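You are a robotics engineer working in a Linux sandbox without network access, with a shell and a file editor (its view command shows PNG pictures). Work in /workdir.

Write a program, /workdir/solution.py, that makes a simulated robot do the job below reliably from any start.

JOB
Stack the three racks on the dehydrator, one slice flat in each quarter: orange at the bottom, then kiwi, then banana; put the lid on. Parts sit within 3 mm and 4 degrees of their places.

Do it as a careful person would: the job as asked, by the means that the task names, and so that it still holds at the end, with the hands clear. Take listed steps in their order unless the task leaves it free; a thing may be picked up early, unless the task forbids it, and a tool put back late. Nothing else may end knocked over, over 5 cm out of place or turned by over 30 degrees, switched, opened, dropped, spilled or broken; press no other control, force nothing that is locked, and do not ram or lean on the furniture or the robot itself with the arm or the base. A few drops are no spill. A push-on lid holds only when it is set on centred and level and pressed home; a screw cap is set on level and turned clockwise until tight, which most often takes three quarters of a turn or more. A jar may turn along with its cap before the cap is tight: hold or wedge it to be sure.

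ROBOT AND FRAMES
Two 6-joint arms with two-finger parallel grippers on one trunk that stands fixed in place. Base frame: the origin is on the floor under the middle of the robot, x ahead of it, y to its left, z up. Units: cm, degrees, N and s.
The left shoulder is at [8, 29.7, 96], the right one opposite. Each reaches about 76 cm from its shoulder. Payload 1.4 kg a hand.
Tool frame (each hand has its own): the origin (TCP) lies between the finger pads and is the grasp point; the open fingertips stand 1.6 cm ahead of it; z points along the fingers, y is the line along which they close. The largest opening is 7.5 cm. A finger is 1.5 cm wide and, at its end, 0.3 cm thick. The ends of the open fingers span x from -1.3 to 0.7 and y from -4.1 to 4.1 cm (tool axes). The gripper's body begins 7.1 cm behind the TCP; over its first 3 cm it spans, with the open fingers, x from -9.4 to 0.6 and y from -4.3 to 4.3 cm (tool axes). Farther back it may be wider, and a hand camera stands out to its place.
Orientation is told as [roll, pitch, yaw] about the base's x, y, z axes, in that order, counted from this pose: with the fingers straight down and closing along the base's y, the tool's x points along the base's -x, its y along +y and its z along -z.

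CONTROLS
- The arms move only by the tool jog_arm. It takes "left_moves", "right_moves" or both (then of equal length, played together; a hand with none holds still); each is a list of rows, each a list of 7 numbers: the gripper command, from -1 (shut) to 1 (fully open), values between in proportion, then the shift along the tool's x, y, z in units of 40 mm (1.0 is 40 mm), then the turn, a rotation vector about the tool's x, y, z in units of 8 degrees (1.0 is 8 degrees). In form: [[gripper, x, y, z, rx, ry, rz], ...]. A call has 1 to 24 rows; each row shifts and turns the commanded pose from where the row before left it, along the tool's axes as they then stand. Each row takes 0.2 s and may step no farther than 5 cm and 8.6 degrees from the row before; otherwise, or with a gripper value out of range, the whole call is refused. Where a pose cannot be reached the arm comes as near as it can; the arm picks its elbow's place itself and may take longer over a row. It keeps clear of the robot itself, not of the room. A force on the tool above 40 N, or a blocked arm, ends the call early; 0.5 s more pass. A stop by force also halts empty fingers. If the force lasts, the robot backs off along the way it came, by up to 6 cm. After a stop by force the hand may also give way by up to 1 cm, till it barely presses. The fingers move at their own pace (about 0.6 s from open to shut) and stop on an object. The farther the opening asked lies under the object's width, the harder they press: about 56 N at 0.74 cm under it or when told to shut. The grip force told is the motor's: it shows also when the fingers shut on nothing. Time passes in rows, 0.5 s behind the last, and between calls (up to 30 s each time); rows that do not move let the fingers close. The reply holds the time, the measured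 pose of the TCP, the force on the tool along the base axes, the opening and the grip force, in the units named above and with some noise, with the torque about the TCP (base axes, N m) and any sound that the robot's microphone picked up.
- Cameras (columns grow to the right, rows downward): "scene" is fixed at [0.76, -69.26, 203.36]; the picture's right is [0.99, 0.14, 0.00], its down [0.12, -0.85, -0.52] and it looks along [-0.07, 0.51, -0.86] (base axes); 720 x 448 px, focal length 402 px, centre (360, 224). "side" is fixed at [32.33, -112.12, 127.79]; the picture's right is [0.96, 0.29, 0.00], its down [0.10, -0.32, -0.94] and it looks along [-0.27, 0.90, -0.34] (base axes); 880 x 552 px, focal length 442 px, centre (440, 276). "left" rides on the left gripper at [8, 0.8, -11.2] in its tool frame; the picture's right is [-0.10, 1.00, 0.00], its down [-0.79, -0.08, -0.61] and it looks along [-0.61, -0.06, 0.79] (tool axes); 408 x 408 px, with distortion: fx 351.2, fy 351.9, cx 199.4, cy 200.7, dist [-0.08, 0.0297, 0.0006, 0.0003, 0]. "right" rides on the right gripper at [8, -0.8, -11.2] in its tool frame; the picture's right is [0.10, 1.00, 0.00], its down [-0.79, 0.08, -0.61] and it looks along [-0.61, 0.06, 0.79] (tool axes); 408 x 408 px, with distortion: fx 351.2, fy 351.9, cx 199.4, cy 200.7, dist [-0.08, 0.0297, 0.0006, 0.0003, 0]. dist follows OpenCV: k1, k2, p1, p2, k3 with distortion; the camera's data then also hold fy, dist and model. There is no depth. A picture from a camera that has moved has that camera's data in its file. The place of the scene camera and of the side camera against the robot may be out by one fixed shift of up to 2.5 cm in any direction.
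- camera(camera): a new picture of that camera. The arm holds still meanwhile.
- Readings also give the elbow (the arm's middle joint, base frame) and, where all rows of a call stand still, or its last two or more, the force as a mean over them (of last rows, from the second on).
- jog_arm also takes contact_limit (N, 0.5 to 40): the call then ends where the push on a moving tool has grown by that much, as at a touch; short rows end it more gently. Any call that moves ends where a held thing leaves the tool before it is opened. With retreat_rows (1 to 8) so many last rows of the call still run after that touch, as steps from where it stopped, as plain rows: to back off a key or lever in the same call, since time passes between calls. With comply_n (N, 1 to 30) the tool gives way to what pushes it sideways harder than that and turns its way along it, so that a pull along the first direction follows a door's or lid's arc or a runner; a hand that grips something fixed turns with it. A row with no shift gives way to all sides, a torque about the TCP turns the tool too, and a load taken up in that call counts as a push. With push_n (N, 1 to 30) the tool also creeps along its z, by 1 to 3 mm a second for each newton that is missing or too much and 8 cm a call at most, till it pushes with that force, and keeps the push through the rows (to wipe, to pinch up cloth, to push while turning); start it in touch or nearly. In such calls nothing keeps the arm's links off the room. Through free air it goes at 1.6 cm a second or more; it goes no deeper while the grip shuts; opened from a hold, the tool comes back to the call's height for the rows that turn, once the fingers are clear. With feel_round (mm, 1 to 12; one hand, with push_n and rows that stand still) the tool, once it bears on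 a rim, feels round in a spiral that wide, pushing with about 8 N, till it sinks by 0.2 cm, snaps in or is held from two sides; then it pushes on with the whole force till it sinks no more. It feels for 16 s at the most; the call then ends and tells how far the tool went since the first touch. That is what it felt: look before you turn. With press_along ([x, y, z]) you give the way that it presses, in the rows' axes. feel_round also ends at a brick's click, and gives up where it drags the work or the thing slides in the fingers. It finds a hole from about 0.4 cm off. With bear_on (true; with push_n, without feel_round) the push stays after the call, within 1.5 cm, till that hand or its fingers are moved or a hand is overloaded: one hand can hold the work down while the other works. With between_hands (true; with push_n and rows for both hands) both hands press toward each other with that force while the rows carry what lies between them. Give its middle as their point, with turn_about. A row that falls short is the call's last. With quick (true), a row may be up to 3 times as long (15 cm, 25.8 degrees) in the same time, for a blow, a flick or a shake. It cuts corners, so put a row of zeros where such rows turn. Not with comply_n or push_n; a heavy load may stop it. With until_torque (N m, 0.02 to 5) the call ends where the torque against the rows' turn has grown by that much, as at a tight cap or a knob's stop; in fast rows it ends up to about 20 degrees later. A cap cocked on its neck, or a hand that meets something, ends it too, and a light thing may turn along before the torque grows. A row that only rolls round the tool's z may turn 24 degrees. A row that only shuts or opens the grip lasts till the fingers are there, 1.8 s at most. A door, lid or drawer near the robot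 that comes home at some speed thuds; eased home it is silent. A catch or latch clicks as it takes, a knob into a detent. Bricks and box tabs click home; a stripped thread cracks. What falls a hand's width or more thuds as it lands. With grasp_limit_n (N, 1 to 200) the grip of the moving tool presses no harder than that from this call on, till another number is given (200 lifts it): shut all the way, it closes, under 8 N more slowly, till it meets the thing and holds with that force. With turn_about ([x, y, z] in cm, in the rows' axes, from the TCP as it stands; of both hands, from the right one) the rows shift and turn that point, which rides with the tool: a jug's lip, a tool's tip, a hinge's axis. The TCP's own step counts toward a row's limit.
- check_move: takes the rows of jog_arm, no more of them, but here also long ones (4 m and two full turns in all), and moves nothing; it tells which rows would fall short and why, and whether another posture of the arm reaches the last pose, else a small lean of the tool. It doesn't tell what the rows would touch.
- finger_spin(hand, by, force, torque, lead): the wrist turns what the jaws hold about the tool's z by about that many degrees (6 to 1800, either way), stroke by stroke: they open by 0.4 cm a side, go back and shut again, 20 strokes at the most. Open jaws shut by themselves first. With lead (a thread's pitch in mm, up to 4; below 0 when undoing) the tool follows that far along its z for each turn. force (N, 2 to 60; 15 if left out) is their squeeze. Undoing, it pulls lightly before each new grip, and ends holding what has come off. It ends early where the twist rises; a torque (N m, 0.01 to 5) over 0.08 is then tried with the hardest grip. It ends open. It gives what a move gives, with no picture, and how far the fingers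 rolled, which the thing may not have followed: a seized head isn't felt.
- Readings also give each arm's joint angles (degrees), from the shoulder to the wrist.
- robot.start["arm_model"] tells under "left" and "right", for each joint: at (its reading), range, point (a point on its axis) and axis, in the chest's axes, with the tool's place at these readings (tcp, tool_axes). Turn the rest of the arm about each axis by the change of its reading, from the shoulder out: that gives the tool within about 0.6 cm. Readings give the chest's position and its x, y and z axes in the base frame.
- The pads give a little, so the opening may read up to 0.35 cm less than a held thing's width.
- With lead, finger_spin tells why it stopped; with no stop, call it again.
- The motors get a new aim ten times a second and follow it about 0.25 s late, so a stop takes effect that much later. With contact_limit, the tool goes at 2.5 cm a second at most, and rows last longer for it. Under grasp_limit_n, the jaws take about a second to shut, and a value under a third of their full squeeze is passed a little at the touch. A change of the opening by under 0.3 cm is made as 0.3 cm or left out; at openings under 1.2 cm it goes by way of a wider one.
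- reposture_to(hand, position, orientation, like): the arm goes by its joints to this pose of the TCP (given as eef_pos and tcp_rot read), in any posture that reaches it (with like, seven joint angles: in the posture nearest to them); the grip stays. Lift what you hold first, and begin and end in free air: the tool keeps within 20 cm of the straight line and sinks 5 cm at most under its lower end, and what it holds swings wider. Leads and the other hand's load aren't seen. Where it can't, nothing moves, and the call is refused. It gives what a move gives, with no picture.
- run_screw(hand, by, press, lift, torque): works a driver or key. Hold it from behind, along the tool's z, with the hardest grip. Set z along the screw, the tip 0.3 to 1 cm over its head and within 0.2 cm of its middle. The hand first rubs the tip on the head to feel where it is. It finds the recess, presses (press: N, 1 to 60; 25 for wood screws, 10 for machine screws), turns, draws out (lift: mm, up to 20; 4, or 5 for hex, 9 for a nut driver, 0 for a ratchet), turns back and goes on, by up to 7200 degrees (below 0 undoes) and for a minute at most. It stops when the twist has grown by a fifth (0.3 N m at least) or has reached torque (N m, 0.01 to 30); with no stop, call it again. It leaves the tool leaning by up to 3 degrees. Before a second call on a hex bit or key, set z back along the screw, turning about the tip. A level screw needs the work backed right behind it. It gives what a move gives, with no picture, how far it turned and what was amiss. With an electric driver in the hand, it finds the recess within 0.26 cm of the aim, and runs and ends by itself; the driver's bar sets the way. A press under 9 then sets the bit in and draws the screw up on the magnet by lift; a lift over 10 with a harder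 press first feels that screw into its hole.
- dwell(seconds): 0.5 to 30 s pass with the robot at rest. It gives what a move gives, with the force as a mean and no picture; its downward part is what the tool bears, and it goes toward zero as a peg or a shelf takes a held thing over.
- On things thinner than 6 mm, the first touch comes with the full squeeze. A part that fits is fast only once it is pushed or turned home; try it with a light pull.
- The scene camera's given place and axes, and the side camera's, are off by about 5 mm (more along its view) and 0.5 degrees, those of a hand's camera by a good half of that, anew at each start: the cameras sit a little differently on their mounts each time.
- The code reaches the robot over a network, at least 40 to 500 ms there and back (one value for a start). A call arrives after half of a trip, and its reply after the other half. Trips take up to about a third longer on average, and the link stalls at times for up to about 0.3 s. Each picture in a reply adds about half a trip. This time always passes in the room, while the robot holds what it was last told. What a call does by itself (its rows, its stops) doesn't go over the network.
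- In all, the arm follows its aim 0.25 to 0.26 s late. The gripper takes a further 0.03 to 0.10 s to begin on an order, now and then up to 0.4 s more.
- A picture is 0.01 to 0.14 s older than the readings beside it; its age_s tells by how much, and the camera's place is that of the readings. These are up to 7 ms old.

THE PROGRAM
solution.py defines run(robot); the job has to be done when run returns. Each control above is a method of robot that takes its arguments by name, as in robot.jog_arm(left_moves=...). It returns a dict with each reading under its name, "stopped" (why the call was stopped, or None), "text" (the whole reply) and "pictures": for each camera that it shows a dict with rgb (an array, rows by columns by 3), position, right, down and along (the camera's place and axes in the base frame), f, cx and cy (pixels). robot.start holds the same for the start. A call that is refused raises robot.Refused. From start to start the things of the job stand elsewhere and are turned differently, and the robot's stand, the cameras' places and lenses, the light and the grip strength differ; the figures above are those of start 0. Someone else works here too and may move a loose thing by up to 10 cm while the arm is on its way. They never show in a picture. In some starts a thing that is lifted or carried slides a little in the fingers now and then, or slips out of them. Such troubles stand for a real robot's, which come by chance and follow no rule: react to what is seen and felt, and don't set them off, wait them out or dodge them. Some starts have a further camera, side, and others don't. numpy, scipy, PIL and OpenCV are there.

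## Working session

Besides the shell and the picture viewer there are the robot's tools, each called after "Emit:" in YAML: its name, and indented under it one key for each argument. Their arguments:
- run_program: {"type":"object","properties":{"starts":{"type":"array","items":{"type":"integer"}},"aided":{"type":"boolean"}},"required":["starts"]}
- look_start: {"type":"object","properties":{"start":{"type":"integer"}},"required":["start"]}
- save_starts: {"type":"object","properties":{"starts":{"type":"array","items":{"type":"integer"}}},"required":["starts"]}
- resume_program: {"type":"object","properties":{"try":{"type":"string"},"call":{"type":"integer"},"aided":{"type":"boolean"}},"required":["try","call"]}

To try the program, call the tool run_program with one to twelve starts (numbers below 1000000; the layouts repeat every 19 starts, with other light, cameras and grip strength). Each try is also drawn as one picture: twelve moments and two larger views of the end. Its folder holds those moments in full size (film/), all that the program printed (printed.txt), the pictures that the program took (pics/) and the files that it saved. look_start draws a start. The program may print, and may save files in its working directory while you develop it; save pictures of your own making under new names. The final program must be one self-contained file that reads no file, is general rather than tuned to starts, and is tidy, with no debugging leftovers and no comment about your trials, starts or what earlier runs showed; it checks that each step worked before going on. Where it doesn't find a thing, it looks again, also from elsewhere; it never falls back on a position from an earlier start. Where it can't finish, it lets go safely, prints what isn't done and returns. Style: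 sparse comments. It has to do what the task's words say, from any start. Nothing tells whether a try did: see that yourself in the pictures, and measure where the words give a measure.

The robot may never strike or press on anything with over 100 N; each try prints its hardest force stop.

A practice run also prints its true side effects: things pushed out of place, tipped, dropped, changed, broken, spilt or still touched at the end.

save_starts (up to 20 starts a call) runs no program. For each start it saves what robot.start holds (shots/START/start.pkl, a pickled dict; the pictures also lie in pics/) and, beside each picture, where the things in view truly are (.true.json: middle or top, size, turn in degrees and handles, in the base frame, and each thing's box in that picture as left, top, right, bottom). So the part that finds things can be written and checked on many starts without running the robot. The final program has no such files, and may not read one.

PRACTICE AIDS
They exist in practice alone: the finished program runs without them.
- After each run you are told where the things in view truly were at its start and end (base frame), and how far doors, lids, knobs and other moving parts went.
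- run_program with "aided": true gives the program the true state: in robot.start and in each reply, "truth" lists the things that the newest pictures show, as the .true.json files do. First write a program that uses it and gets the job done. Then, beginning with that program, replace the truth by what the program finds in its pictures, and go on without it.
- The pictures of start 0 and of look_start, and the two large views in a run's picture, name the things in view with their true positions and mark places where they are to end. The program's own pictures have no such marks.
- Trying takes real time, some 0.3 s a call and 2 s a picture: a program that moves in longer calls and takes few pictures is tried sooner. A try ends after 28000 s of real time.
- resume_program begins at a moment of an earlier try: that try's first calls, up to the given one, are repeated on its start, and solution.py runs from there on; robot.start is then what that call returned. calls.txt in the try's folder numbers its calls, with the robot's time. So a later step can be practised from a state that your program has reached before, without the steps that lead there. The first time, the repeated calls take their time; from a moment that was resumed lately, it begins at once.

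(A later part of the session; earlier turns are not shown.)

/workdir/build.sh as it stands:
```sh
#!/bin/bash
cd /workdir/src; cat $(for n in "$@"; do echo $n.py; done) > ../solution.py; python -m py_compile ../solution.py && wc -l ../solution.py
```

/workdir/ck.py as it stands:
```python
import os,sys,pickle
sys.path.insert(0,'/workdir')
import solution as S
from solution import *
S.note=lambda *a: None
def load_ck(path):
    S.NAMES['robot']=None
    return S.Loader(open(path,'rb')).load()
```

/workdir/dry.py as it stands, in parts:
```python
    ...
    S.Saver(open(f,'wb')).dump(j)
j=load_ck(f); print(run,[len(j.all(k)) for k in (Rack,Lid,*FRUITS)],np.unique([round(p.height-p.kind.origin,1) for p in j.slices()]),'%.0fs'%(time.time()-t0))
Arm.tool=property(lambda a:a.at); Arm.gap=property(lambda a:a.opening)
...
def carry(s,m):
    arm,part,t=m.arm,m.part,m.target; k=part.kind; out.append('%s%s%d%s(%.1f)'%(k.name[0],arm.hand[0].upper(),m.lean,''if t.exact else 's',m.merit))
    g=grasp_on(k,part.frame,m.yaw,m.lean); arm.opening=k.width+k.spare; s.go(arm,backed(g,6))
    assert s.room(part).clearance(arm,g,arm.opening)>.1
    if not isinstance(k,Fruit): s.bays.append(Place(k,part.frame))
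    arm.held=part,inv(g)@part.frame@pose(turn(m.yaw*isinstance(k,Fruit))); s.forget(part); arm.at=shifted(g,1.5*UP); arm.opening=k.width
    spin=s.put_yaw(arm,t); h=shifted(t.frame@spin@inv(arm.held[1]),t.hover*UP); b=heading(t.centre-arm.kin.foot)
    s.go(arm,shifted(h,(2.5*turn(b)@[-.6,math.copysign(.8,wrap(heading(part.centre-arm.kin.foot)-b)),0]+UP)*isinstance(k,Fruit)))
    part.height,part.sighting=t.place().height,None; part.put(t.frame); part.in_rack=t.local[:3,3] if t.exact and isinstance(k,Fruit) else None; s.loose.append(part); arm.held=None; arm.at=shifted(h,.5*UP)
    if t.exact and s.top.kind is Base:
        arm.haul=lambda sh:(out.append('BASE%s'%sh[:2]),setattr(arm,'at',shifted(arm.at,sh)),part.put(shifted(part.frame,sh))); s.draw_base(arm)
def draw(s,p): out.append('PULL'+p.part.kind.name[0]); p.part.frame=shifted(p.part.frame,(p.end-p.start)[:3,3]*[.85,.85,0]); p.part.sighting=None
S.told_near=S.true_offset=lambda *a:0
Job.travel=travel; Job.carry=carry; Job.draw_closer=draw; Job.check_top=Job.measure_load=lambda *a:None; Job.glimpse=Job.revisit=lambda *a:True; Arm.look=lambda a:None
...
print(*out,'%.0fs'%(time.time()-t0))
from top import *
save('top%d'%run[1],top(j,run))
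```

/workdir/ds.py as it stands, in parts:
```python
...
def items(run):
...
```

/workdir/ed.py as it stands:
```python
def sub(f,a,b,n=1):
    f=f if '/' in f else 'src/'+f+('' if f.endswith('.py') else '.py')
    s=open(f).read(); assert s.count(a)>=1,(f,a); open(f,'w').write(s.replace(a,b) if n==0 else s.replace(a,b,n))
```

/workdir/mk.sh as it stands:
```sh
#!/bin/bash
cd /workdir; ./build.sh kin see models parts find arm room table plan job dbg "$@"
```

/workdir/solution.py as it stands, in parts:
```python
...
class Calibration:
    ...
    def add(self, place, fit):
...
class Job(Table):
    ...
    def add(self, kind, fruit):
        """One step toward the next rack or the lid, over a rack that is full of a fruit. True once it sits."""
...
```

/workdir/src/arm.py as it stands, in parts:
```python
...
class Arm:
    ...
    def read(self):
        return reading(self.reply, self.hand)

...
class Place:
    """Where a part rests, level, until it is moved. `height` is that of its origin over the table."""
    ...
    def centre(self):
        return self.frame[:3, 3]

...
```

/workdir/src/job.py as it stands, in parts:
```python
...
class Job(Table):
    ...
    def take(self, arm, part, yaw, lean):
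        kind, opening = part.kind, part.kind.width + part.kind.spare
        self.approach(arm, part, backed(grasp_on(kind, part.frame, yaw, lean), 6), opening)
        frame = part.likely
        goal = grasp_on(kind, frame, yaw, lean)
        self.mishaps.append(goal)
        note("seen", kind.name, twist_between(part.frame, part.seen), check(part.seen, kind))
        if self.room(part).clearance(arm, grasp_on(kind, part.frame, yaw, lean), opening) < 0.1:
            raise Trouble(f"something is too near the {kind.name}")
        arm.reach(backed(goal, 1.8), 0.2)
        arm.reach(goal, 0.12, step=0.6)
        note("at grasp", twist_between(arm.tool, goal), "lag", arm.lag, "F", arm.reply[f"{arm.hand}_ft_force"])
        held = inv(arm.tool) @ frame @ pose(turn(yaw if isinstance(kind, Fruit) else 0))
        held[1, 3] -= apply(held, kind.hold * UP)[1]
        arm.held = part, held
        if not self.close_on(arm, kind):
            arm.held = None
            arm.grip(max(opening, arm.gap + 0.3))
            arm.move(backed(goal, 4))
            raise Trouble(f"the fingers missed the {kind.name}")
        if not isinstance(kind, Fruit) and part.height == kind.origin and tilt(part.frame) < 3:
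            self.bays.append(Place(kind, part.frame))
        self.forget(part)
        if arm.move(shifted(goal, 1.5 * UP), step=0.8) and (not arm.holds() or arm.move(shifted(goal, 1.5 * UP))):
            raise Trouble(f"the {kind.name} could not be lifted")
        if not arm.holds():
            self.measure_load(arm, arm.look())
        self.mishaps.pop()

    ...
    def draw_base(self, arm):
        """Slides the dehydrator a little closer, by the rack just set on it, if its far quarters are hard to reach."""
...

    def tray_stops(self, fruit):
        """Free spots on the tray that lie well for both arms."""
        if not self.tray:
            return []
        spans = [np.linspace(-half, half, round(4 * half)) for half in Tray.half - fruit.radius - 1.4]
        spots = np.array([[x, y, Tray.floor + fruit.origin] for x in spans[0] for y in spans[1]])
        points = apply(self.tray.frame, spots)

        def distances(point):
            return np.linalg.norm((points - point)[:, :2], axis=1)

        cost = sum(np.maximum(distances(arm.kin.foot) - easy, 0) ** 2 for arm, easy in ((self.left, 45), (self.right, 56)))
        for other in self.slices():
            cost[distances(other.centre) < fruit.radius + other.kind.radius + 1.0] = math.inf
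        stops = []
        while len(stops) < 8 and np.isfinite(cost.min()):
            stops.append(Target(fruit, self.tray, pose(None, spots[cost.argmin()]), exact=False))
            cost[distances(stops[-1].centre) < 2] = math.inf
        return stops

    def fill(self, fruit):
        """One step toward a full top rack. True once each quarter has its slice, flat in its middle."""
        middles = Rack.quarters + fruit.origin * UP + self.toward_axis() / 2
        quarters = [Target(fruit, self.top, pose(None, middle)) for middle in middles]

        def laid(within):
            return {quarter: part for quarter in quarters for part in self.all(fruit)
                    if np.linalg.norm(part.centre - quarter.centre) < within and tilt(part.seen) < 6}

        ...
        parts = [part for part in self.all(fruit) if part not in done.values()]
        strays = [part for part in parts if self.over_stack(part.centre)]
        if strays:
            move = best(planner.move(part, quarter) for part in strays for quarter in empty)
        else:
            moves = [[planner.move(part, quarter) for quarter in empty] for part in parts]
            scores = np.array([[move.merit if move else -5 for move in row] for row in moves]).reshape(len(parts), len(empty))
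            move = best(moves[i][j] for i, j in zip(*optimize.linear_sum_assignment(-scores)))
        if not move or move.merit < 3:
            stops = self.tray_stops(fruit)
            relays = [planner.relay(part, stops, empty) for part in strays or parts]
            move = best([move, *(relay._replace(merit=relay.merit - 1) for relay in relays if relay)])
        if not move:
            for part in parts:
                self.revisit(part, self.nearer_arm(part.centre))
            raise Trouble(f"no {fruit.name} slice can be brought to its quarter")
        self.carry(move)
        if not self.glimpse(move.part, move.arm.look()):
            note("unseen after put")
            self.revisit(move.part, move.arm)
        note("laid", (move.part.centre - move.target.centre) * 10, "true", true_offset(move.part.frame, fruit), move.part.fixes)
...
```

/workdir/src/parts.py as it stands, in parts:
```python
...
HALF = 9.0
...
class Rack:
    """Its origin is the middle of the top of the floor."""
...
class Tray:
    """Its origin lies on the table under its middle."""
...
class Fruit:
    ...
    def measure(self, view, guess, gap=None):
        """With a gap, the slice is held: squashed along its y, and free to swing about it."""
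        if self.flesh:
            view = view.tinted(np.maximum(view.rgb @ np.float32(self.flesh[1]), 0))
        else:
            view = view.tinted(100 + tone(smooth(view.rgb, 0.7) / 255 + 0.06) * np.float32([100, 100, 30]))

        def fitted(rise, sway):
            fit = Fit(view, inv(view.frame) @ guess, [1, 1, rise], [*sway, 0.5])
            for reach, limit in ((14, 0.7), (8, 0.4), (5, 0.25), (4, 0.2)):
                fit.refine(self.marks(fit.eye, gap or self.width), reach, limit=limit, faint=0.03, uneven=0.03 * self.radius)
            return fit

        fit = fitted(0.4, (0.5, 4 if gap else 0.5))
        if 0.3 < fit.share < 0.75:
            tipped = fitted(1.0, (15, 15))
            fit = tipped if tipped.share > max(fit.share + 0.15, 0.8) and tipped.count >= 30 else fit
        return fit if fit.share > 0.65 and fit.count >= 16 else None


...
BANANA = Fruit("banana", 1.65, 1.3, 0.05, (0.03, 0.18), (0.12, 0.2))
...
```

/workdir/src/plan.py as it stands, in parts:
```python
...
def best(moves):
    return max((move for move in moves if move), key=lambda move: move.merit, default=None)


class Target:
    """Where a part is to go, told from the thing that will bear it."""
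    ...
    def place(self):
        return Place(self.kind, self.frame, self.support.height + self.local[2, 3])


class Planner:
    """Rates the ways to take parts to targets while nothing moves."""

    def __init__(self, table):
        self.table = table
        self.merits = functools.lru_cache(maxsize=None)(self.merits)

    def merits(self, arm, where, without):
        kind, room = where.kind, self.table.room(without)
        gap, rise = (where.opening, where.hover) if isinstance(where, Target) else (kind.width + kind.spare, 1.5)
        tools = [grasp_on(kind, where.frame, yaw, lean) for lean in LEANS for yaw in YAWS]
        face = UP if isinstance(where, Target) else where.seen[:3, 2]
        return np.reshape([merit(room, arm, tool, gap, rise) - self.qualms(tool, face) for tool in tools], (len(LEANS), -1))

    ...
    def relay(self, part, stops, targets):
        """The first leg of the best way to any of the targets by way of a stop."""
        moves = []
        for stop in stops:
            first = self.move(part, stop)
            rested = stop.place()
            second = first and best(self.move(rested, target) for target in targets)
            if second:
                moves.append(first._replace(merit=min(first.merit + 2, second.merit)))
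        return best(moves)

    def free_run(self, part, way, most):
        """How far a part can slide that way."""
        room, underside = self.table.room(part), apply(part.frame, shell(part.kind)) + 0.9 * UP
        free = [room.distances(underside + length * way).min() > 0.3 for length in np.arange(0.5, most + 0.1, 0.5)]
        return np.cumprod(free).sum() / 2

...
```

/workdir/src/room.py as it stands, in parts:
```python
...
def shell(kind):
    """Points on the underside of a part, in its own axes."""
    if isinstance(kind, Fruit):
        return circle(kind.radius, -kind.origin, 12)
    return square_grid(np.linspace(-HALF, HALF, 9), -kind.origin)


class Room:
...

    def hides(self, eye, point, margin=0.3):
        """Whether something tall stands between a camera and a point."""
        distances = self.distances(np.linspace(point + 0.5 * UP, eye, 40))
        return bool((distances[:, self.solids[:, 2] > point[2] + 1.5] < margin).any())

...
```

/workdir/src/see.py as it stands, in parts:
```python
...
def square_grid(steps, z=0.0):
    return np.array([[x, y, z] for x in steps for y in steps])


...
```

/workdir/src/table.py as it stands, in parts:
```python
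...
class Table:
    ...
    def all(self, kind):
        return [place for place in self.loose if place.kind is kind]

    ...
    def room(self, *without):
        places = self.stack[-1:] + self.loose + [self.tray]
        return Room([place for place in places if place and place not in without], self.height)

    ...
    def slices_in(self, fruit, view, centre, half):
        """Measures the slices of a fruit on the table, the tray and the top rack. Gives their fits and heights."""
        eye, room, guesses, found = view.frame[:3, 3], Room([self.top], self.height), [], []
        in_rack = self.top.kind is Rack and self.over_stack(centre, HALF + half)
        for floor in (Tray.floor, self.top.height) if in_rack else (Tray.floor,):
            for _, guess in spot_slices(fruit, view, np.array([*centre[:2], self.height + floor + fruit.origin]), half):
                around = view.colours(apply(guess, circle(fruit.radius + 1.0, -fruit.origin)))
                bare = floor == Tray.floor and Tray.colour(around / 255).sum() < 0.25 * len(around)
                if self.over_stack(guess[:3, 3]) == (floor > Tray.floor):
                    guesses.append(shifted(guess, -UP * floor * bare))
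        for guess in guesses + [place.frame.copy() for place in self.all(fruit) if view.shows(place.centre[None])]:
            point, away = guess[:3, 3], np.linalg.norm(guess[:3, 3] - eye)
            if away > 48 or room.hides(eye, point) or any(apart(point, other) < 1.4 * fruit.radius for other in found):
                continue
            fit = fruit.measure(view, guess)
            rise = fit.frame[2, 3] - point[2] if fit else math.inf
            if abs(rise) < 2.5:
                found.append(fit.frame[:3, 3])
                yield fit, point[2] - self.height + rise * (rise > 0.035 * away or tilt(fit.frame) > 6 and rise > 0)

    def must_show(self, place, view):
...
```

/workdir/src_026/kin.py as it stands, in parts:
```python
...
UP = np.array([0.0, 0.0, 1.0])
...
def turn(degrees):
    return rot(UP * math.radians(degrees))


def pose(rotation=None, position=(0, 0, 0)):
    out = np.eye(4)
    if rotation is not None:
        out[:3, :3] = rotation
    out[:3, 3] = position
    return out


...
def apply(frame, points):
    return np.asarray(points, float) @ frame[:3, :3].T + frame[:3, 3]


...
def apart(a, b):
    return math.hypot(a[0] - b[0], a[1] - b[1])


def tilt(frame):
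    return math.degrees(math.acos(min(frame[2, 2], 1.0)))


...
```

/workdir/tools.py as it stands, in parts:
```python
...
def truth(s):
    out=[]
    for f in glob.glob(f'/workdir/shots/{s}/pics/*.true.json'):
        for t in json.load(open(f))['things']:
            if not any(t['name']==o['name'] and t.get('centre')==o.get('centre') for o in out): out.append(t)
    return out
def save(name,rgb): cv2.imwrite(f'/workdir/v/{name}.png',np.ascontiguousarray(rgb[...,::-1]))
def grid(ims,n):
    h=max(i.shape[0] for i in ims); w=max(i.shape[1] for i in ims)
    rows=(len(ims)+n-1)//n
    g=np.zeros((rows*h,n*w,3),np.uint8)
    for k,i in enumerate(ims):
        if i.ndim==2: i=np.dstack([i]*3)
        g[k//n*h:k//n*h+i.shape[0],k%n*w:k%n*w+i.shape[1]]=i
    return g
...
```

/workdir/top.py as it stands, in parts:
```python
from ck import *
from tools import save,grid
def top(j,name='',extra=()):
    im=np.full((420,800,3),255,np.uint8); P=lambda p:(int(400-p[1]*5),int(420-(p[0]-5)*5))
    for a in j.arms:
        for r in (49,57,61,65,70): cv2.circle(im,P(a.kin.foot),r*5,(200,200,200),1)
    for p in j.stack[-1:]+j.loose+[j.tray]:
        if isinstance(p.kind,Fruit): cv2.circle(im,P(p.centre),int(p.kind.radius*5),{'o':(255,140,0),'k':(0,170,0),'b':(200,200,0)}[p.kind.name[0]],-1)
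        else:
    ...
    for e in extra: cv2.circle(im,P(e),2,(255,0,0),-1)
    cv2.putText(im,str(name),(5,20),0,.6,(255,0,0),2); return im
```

```bash
cd /workdir && sed -i 's/^from top import \*/from top import top,save/; s/^j=load_ck(f);/j=load_ck(f); j.shots={a:[] for a in j.arms};/' dry.py && cat > dryall.sh <<'E'
export OMP_NUM_THREADS=1; for a in "$@"; do echo 0 $a; done | timeout 570 xargs -P2 -L1 sh -c 'echo $(python3 dry.py $0 $1 2>&1 | (head -1; tail -1) | cut -c1-400)'
E
sed -i 's/(head -1; tail -1)/sed -n "1p;\\$p"/' dryall.sh; bash dryall.sh $(seq 0 16)
```

```text
(0, 1) [3, 1, 4, 4, 4] [0.5] 0s rL12(7.5) oL32(6.0) oL24(5.7) oL36(4.9) oL28(3.9) rL28(6.2) kL24(7.1) kL24(7.0) kL28(6.7) kL4(6.4) PULLr rL28(7.0) bL12(8.0) bL12(7.9) bL20(7.7) bL24(7.6) PULLl lR48s(7.6) lL16(7.6) 26s
(0, 0) [3, 1, 4, 4, 4] [-0. 0.5] 0s rL12(7.3) oL28(6.4) oL32(5.5) oL24(3.8) oR44s(4.8) oL24(5.8) rL28(6.3) kL24(7.1) kL28(7.0) kL8(6.9) kL32(5.9) PULLr rL28(6.9) bL24(7.6) bL28(7.1) bL12(6.4) bL12(6.3) PULLl lL52s(7.4) lL20(7.4) 31s
(0, 2) [3, 1, 4, 4, 4] [0.5] 0s rL12(7.6) oL28(6.1) oL24(6.0) oL32(4.8) oL0(4.6) rL8(7.5) kL4(7.4) kL24(7.3) kL24(6.9) kL12(6.8) rL16(7.3) bL12(7.9) bL12(7.9) bL12(7.9) bL16(7.7) lL56s(7.6) lL12(8.0) 27s
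(0, 4) [3, 1, 4, 4, 3] [0.5] 0s AttributeError: 'NoneType' object has no attribute 'camera'
(0, 3) [3, 1, 4, 4, 4] [0.5] 0s rL28(7.2) oR32(3.5) oR40(2.5) oL40(2.3) oR20s(3.2) oL36(4.2) rL28(6.9) kL28(6.6) kL36(5.5) kR28(4.5) kR12s(4.7) kL28(5.7) rL40(3.5) bL20(7.5) bL32(6.0) bL40(3.8) bR32s(5.6) bL28(7.4) lR52s(5.7) lL36(5.7) 50s
(0, 5) [3, 1, 4, 4, 4] [-0. 0.5] 0s rL16(7.7) oL28(6.8) oL28(6.1) oL20(6.1) oL0(5.5) PULLr rL24(5.9) kL24(7.4) kL0(7.0) kL12(7.0) kL12(6.8) PULLr rL28(7.3) bL12(7.9) bL12(7.9) bL12(7.8) bL16(7.8) lL28(6.2) 26s
(0, 6) [3, 1, 4, 4, 4] [0.5 1.6] 0s rL20(7.5) oL36(5.0) oR40s(4.5) oL36(5.5) oR32s(4.3) oL32(5.3) oR32s(4.0) oL32(5.0) rL20(7.1) kL28(6.9) kL24(6.3) kL36(5.8) kR16s(5.7) kL28(6.7) PULLr rL28(7.1) bL12(7.7) bL20(7.7) bL28(6.8) bL36(5.0) PULLl lR52s(7.2) lL28(7.2) 45s
(0, 7) [3, 1, 4, 4, 4] [-0. 0.5] 0s rL16(7.3) oL32(5.4) oL32(5.3) oL32(3.4) oR32s(4.8) oL24(5.8) rL36(5.3) kL24(7.0) kL28(6.6) kL32(6.2) kL12(5.6) PULLr rL28(6.9) bL16(7.9) bL28(7.0) bL28(6.8) bL8(4.7) lR52s(7.2) lL28(7.2) 30s
(0, 8) [3, 1, 4, 4, 4] [0.5] 0s rL12(7.6) oL0(6.4) oL24(6.1) oL28(6.1) oL28(5.5) rL36(5.4) kL4(7.4) kL24(7.3) kL24(6.9) kL28(6.4) PULLr rL28(6.5) bL12(8.0) bL12(8.0) bL12(7.9) bL12(7.0) lL28(6.2) 24s
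(0, 9) [3, 1, 4, 4, 4] [0.5] 0s rL12(7.7) oL0(6.5) oL0(6.0) oL28(5.4) oL28(5.3) rL40(4.7) kL4(7.3) kL28(7.0) kL24(6.9) kL24(6.9) PULLr rL28(7.2) bL12(8.0) bL12(8.0) bL12(7.9) bL12(7.9) lL36(5.4) 24s
(0, 11) [3, 1, 4, 4, 3] [0.5] 0s AttributeError: 'NoneType' object has no attribute 'camera'
(0, 10) [3, 1, 4, 4, 4] [0.5] 0s rL24(7.2) oR28(4.4) oR36(3.9) oR28s(2.0) oL40(4.0) oR16s(2.8) oL36(3.8) rL28(7.0) kL36(5.4) kR32(4.9) kR36(3.9) kL24(3.8) rL40(2.4) bL24(7.2) bR32(5.8) bL36(4.6) bL32(3.3) lR52s(5.9) lL36(5.9) 36s
(0, 12) [3, 1, 4, 4, 4] [0.5] 0s rL28(6.4) oR28(4.2) oR36(3.5) TROUBLE no orange slice can be brought to its quarter 11s
(0, 13) [3, 1, 4, 4, 4] [0.5] 0s rL12(7.8) oL28(6.8) oL0(6.6) oL28(5.1) oL24(4.5) rL32(6.0) kL24(7.3) kL4(7.3) kL24(6.9) kL28(6.3) rL40(4.8) bL12(8.0) bL12(7.9) bL12(7.9) bL12(7.7) lL40(4.9) 24s
(0, 14) [3, 1, 4, 4, 4] [0.5] 0s rL24(7.2) oL36(5.2) oR36(3.1) oL36(3.1) oR16s(3.8) oL32(4.8) rL24(7.1) kL24(6.6) kL32(6.0) kL36(5.7) kR28(4.0) PULLr rL28(6.8) bL24(7.6) bL20(7.5) bL32(6.3) bL36(5.0) lR52s(6.8) lL32(6.8) 30s
(0, 15) [3, 1, 4, 4, 4] [0.5] 0s rL12(7.5) oL32(6.0) oL24(5.7) oL36(4.9) oL28(4.2) rL32(5.7) kL28(7.0) kL24(6.9) kL28(6.9) kL28(6.6) PULLr rL28(7.2) bL16(7.8) bL12(7.7) bL28(7.4) bL28(7.4) PULLl lR56s(7.3) lL20(7.3) 26s
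(0, 16) [3, 1, 4, 4, 4] [0.5] 0s rL12(7.5) oL24(5.7) oL32(5.1) oL36(4.1) oL36(4.0) rL32(5.8) kL24(7.0) kL24(7.0) kL28(6.7) kL24(5.5) PULLr rL28(7.0) bL12(7.9) bL12(7.7) bL24(7.6) bL24(7.5) PULLl lL52s(7.4) lL20(7.4) 27s
```

```bash
cd /workdir && python3 - <<'E'
from top import *
ims=[]
for s in (3,10,12,14):
    j=load_ck('cache/s%d.pkl'%s); ims.append(top(j,s,apply(j.top.frame,Rack.quarters)))
    print(s,[[round(apart(a.kin.foot,p),1) for a in j.arms] for p in apply(j.top.frame,Rack.quarters)],[Planner(j).free_run(j.top,turn(a)[:,0],3.6) for a in range(90,271,30)])
save('g',grid(ims,2))
E
```

```text
3 [[51.2, 56.9], [47.8, 62.9], [59.2, 63.9], [56.2, 69.3]] [np.float64(3.5), np.float64(3.5), np.float64(3.5), np.float64(3.5), np.float64(3.5), np.float64(3.5), np.float64(3.5)]
10 [[53.1, 56.1], [47.9, 60.5], [60.1, 64.1], [55.5, 68.0]] [np.float64(3.5), np.float64(3.5), np.float64(3.5), np.float64(3.5), np.float64(3.5), np.float64(2.0), np.float64(1.5)]
12 [[64.8, 62.8], [57.1, 55.3], [61.3, 67.5], [53.1, 60.6]] [np.float64(3.0), np.float64(3.5), np.float64(3.5), np.float64(3.5), np.float64(3.5), np.float64(3.5), np.float64(3.5)]
14 [[49.7, 57.8], [46.3, 63.8], [57.6, 64.8], [54.7, 70.1]] [np.float64(3.5), np.float64(3.5), np.float64(3.5), np.float64(3.5), np.float64(3.5), np.float64(2.0), np.float64(2.0)]
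```

View /workdir/v/g.png

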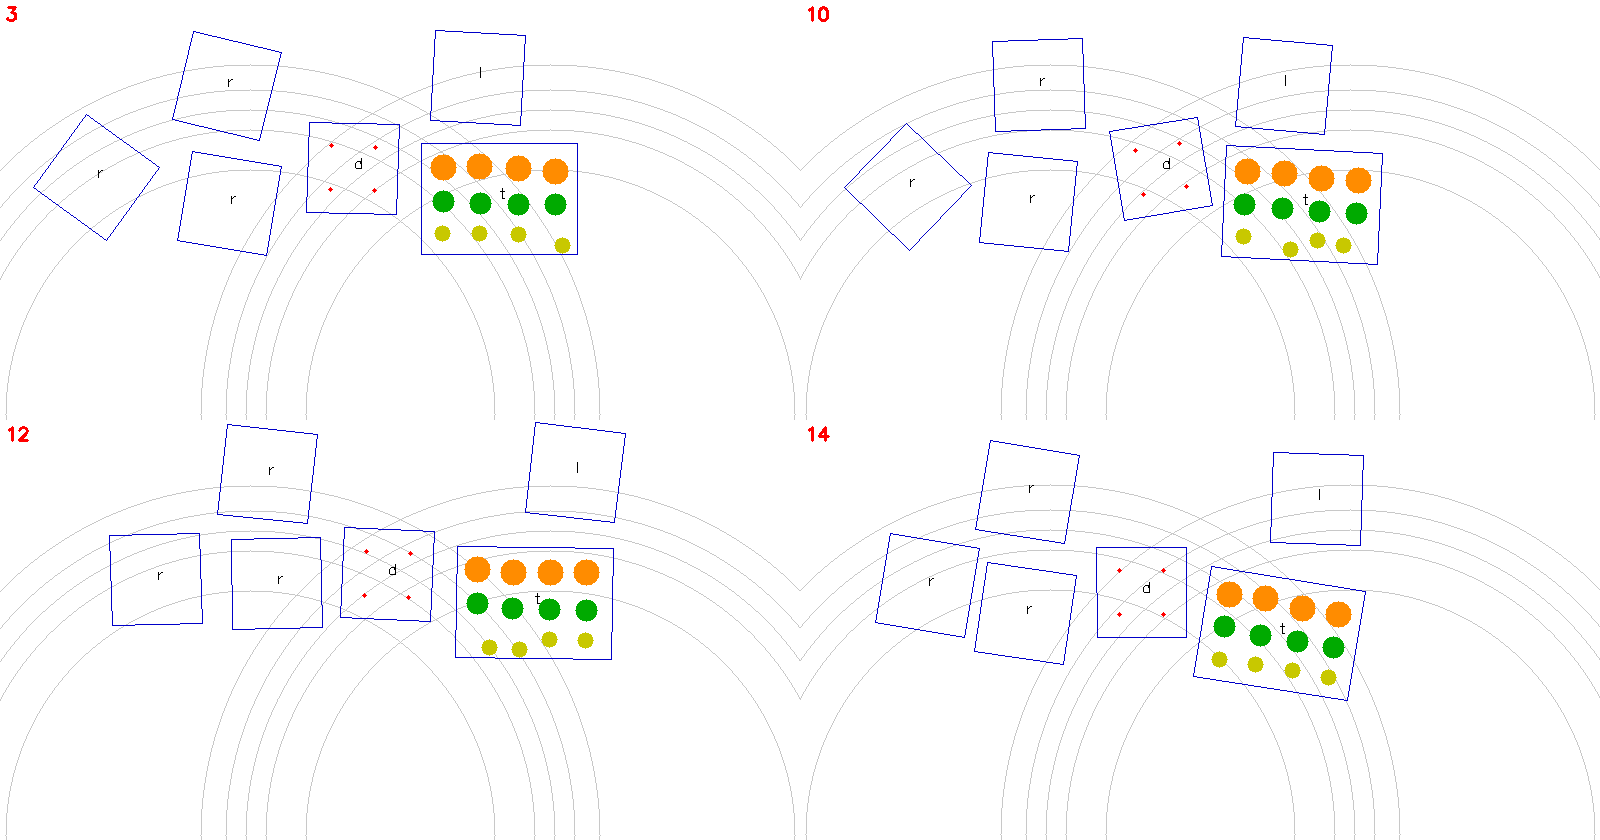

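```bash
cd /workdir && cat >> ed.py <<'E'
def cut(f,a,b,new):
    f='src/'+f+'.py'; s=open(f).read(); i=s.index(a); j=s.index(b,i) if b else len(s); open(f,'w').write(s[:i]+new+s[j:])
E
python3 - <<'E'
from ed import *
sub('plan','''    """Rates the ways to take parts to targets while nothing moves."""

    def __init__(self, table):
        self.table = table
''','''    """Rates the ways to take parts to targets while nothing moves, as if the parts that are `gone` had left."""

    def __init__(self, table, *gone):
        self.table, self.room = table, functools.partial(table.room, *gone)
''')
sub('plan','self.table.room(','self.room(',0)
sub('plan','''        moves = []
        for stop in stops:
            first = self.move(part, stop)
            rested = stop.place()
            second = first and best(self.move(rested, target) for target in targets)
            if second:
                moves.append(first._replace(merit=min(first.merit + 2, second.merit)))
        return best(moves)
''','''        moves, then = [], Planner(self.table, part)
        for stop in stops:
            first, rested = self.move(part, stop), stop.place()
            second = first and best(then.move(rested, target) for target in targets)
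            moves.append(second and first._replace(merit=min(first.merit + 2, second.merit) - 1))
        return best(moves)

    def make_way(self, part, targets, others, vacated):
        """The best move of a part to any of the targets such that one of the others can take its place."""
        first, then = best(self.move(part, target) for target in targets), Planner(self.table, part)
        second = first and best(then.move(other, vacated) for other in others)
        return second and first._replace(merit=min(first.merit, second.merit) - 1)
''')
sub('job','''            relays = [planner.relay(part, stops, empty) for part in strays or parts]
            move = best([move, *(relay._replace(merit=relay.merit - 1) for relay in relays if relay)])
''','''            move = best([move, *(planner.relay(part, stops, empty) for part in strays or parts),
                         *(planner.make_way(part, empty, parts, quarter) for quarter, part in done.items())])
''')
sub('parts','if 0.3 < fit.share < 0.75:','if 0.3 < fit.share < 0.75 and np.linalg.norm(fit.eye) < 30:')
sub('table','''                yield fit, point[2] - self.height + rise * (rise > 0.035 * away or tilt(fit.frame) > 6 and rise > 0)
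''','''                propped = away < 30 and rise > (0 if tilt(fit.frame) > 6 else 0.035 * away)
                yield fit, point[2] - self.height + rise * propped
''')
s=open('dry.py').read()
s=s.replace("s.loose.append(part); arm.held=None;","arm.held=None;").replace("s.draw_base(arm)\n","s.draw_base(arm)\n    s.loose.append(part)\n").replace("S.told_near=","Job.search=lambda *a:None\nS.told_near=")
open('dry.py','w').write(s)
E
./mk.sh; bash dryall.sh 3 10 12 14; rm cache/s6.pkl; python3 dry.py 24 6 | cut -c1-300; python3 - <<'E'
from ck import *
for s in (4,11):
    j=load_ck('cache/s%d.pkl'%s); print([p.centre for p in j.all(BANANA)])
from tools import truth
for s in (4,11): print([t['centre'] for t in truth(s) if 'banana' in t['name']])
E
```

```text
2210 ../solution.py
(0, 10) [3, 1, 4, 4, 4] [0.5] 0s rL24(7.2) oR28(4.4) oR36(3.9) oR28s(3.0) oL40(4.0) oR16s(2.8) oL36(3.8) rL28(7.0) kL36(5.4) kR32(4.9) kR36(3.9) kL24(3.8) rL40(2.4) bL24(7.2) bR32(5.8) bL36(4.6) bL32(3.3) lR52s(4.9) lL36(5.9) 42s
(0, 3) [3, 1, 4, 4, 4] [0.5] 0s rL28(7.2) oR32(3.5) oL36(2.6) oR32(2.9) oL24(2.5) oR32(3.6) oL36(1.7) oR32(2.8) rL28(6.9) kL28(6.6) kL36(5.5) kR28(4.5) kR12s(4.7) kL28(5.7) rL40(3.5) bL20(7.5) bL32(6.0) bL40(3.8) bR32s(5.6) bL28(7.4) lR52s(4.7) lL36(5.7) 79s
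(0, 12) [3, 1, 4, 4, 4] [0.5] 0s rL28(6.4) BASE[-3.47 -0.46] oR28(4.8) oR32(4.3) oR36(3.2) oL36(1.0) oR28(3.3) rL28(6.7) kR28(5.9) kR32(5.0) kR24s(2.9) kL40(3.9) kR12s(2.8) kL40(3.8) PULLr rL32(6.4) bR28(5.3) bR32(4.2) bR40(3.1) bR12s(4.0) bL36(5.0) PULLl lR52s(4.2) lR36(5.2) 53s
(0, 14) [3, 1, 4, 4, 4] [0.5] 0s rL24(7.2) oL36(5.2) oR36(3.1) oL36(3.1) oR16s(3.8) oL32(4.8) rL24(7.1) kL24(6.6) kL32(6.0) kL36(5.7) kR28(4.0) PULLr rL28(6.8) bL24(7.6) bL20(7.5) bL32(6.3) bL36(5.0) lR52s(5.8) lL32(6.8) 31s
tray [51.71 -9.99 73.67] 92.09734966735682 [ 0.08 -0.01 -0.    0.    0.    0.  ]
(24, 6) [3, 1, 4, 4, 4] [0.5] 34s
rL20(7.5) oL36(5.0) oR40s(4.7) oL32(5.7) oR32s(4.3) oL32(5.3) oR32s(4.0) oL32(5.0) rL20(7.1) kL28(6.9) kL24(6.3) kL36(5.8) kR20s(5.7) kL28(6.7) PULLr rL28(7.1) bL12(7.7) bL20(7.7) bL28(6.8) bL36(5.0) PULLl lR52s(6.2) lL28(7.2) 93s
[array([31.03, 10.09, 75.72]), array([28.78,  3.24, 75.72]), array([24.87, -3.1 , 75.72])]
[array([23.73,  6.76, 75.69]), array([24.75, 14.2 , 75.69]), array([22.63, -0.48, 75.69])]
[[30.7, 9.6, 75.1], [28.7, 3.1, 75.1], [24.8, -3.2, 75.1], [21.0, -9.5, 75.1]]
[[24.5, 20.7, 75.1], [25.3, 14.5, 75.1], [24.4, 7.2, 75.1], [23.5, -0.2, 75.1]]
```

```bash
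cd /workdir && python3 - <<'E'
from ed import *
cut('plan','    def make_way(','    def free_run(','')
cut('job','    def tray_stops(','    def fill(','''    def stops(self, fruit, support, spots, spacing):
        """Those spots on a support that are free and lie best for both arms, as places to hand a slice over."""
        points = apply(support.frame, spots)

        def distances(point):
            return np.linalg.norm((points - point)[:, :2], axis=1)

        cost = sum(np.maximum(distances(arm.kin.foot) - easy, 0) ** 2 for arm, easy in ((self.left, 45), (self.right, 56)))
        cost[self.room(support).distances(points - fruit.origin * UP).min(axis=1) < fruit.radius + spacing / 2] = math.inf
        stops = []
        while len(stops) < 6 and np.isfinite(cost).any():
            stops.append(Target(fruit, support, pose(None, spots[cost.argmin()]), exact=False))
            cost[distances(stops[-1].centre) < spacing] = math.inf
        return stops

    def tray_stops(self, fruit):
        spans = [np.linspace(-half, half, round(4 * half)) for half in Tray.half - fruit.radius - 1.4]
        spots = np.array([[x, y, Tray.floor + fruit.origin] for x in spans[0] for y in spans[1]])
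        return self.stops(fruit, self.tray, spots, 2) if self.tray else []

    def table_stops(self, fruit):
        """The table is sure to lie between the things that have stood on it."""
        feet = [apply(place.frame, shell(place.kind)) for place in (self.top, self.tray, *self.bays) if place]
        hull = cv2.convexHull(np.vstack(feet)[:, :2].astype(np.float32))
        spots = [[x, y, fruit.origin] for x in range(15, 70) for y in range(-35, 36)
                 if cv2.pointPolygonTest(hull, (x, y), True) > fruit.radius]
        return self.stops(fruit, Place(Tray, pose(None, self.height * UP)), np.array(spots), 3)

''')
sub('job','''        if not move or move.merit < 3:
            stops = self.tray_stops(fruit)
            move = best([move, *(planner.relay(part, stops, empty) for part in strays or parts),
                         *(planner.make_way(part, empty, parts, quarter) for quarter, part in done.items())])
''','''        for enough, find_stops in ((3.3, self.tray_stops), (3, self.table_stops)):
            if not move or move.merit < enough:
                stops = find_stops(fruit)
                move = best([move, *(planner.relay(part, stops, empty) for part in strays or parts)])
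''')
sub('room','''    return square_grid(np.linspace(-HALF, HALF, 9), -kind.origin)''','''    return square_grid(np.linspace(-1, 1, 9), -kind.origin) * [*(Tray.half if kind is Tray else (HALF, HALF)), 1]''')
s=open('dry.py').read().replace("''if t.exact else 's'","''if t.exact else 's' if t.support is s.tray else 'T%.0f,%.0f'%tuple(t.centre[:2])"); open('dry.py','w').write(s)
E
./mk.sh; bash dryall.sh 3 10 12 14
```

```text
2212 ../solution.py
(0, 10) [3, 1, 4, 4, 4] [0.5] 0s rL24(7.2) oR28(4.4) oR36(3.9) TROUBLE no orange slice can be brought to its quarter 5s
(0, 3) [3, 1, 4, 4, 4] [0.5] 0s rL28(7.2) oR32(3.5) oR40(2.5) oL40(2.3) TROUBLE no orange slice can be brought to its quarter 6s
(0, 12) [3, 1, 4, 4, 4] [0.5] 0s rL28(6.4) BASE[-3.47 -0.46] oR28(4.8) oR32(4.3) oR36(3.2) TROUBLE no orange slice can be brought to its quarter 5s
(0, 14) [3, 1, 4, 4, 4] [0.5] 0s rL24(7.2) oL36(5.2) oR36(3.1) oL36(3.1) TROUBLE no orange slice can be brought to its quarter 7s
```

```bash
cd /workdir && python3 - <<'E'
from ed import *
sub('job','self.room(support).distances(points - fruit.origin * UP).min(axis=1) <','self.room(support).elbow_room(points - fruit.origin * UP) <')
sub('room','    def hides(','''    def elbow_room(self, points):
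        """How far each point is from anything but the table."""
        return self.distances(points)[:, 1:].min(axis=1)

    def hides(''')
E
./mk.sh; bash dryall.sh 3 10 12 14
```

```text
2216 ../solution.py
(0, 10) [3, 1, 4, 4, 4] [0.5] 0s rL24(7.2) oR28(4.4) oR36(3.9) oR28s(3.0) oL40(4.0) oR40T41,20(3.6) oL24(4.6) rL28(7.0) kL36(5.4) kR32(4.9) kR36(3.9) kL24(3.8) rL40(2.4) bL24(7.2) bR32(5.8) bL36(4.6) bL32(3.3) lR52s(4.9) lL36(5.9) 37s
(0, 3) [3, 1, 4, 4, 4] [0.5] 0s rL28(7.2) oR32(3.5) oR48T42,17(4.7) oL36(5.7) oR48T42,20(4.0) oL32(4.7) oR48T42,20(4.0) oL32(5.0) rL28(6.9) kL28(6.6) kL36(5.5) kR28(4.5) kR12s(4.7) kL28(5.7) rL40(3.5) bL20(7.5) bL32(6.0) bL40(3.8) bR32s(5.6) bL28(7.4) lR52s(4.7) lL36(5.7) 72s
(0, 12) [3, 1, 4, 4, 4] [0.5] 0s rL28(6.4) BASE[-3.47 -0.46] oR28(4.8) oR32(4.3) oR36(3.2) oR48T49,22(3.1) oL32(4.1) rL28(6.7) kR28(5.9) kR32(5.0) kR48T47,22(3.9) kL36(4.9) kR48T47,22(3.2) kL40(4.2) PULLr rL32(6.4) bR28(5.3) bR32(4.2) bR12s(4.0) bL36(5.0) bL48T47,21(2.3) bL40(3.3) PULLl lR52s(4.2) lR36(5.2) 62s
(0, 14) [3, 1, 4, 4, 4] [0.5] 0s rL24(7.2) oL36(5.2) oR28s(3.6) oL36(4.6) oR16s(4.1) oL32(4.8) oR16s(4.1) oL32(5.1) rL24(7.1) kL24(6.6) kL32(6.0) kL36(5.7) kR28(4.0) PULLr rL28(6.8) bL24(7.6) bL20(7.5) bL32(6.3) bL36(5.0) lR52s(5.8) lL32(6.8) 45s
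```

```bash
cd /workdir && python3 - <<'E'
from ed import *
sub('job','((3.3, self.tray_stops), (3, self.table_stops))','((3, self.tray_stops), (2.4, self.table_stops))')
E
./mk.sh; cat > lint.py <<'E'
import ast,builtins,re,sys
src=open(sys.argv[1] if len(sys.argv)>1 else 'solution.py').read(); t=ast.parse(src)
defined=set(dir(builtins)); attrs=set()
for n in ast.walk(t):
    if isinstance(n,(ast.FunctionDef,ast.ClassDef)): defined.add(n.name); attrs.add(n.name)
    elif isinstance(n,ast.Name) and isinstance(n.ctx,ast.Store): defined.add(n.id); attrs.add(n.id)
    elif isinstance(n,ast.arg): defined.add(n.arg)
    elif isinstance(n,ast.alias): defined.add((n.asname or n.name).split('.')[0])
    elif isinstance(n,ast.ExceptHandler): defined.add(n.name)
    elif isinstance(n,ast.Attribute) and isinstance(n.ctx,ast.Store): attrs.add(n.attr)
print('undefined',{n.id for n in ast.walk(t) if isinstance(n,ast.Name) and n.id not in defined})
print('attrs',{(n.value.id,n.attr) for n in ast.walk(t) if isinstance(n,ast.Attribute) and isinstance(n.value,ast.Name) and n.value.id in('self','arm','part','place','target','kind','fruit','planner','room','view','fit','move','cls','job') and n.attr not in attrs})
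print('unused',[n.name for n in ast.walk(t) if isinstance(n,(ast.FunctionDef,ast.ClassDef)) and len(re.findall(r'\b%s\b'%n.name,src))<2])
E
python3 lint.py
```

```text
2216 ../solution.py
undefined set()
attrs {('kind', 'astype')}
unused ['__getattr__', 'persistent_id', 'persistent_load']
```

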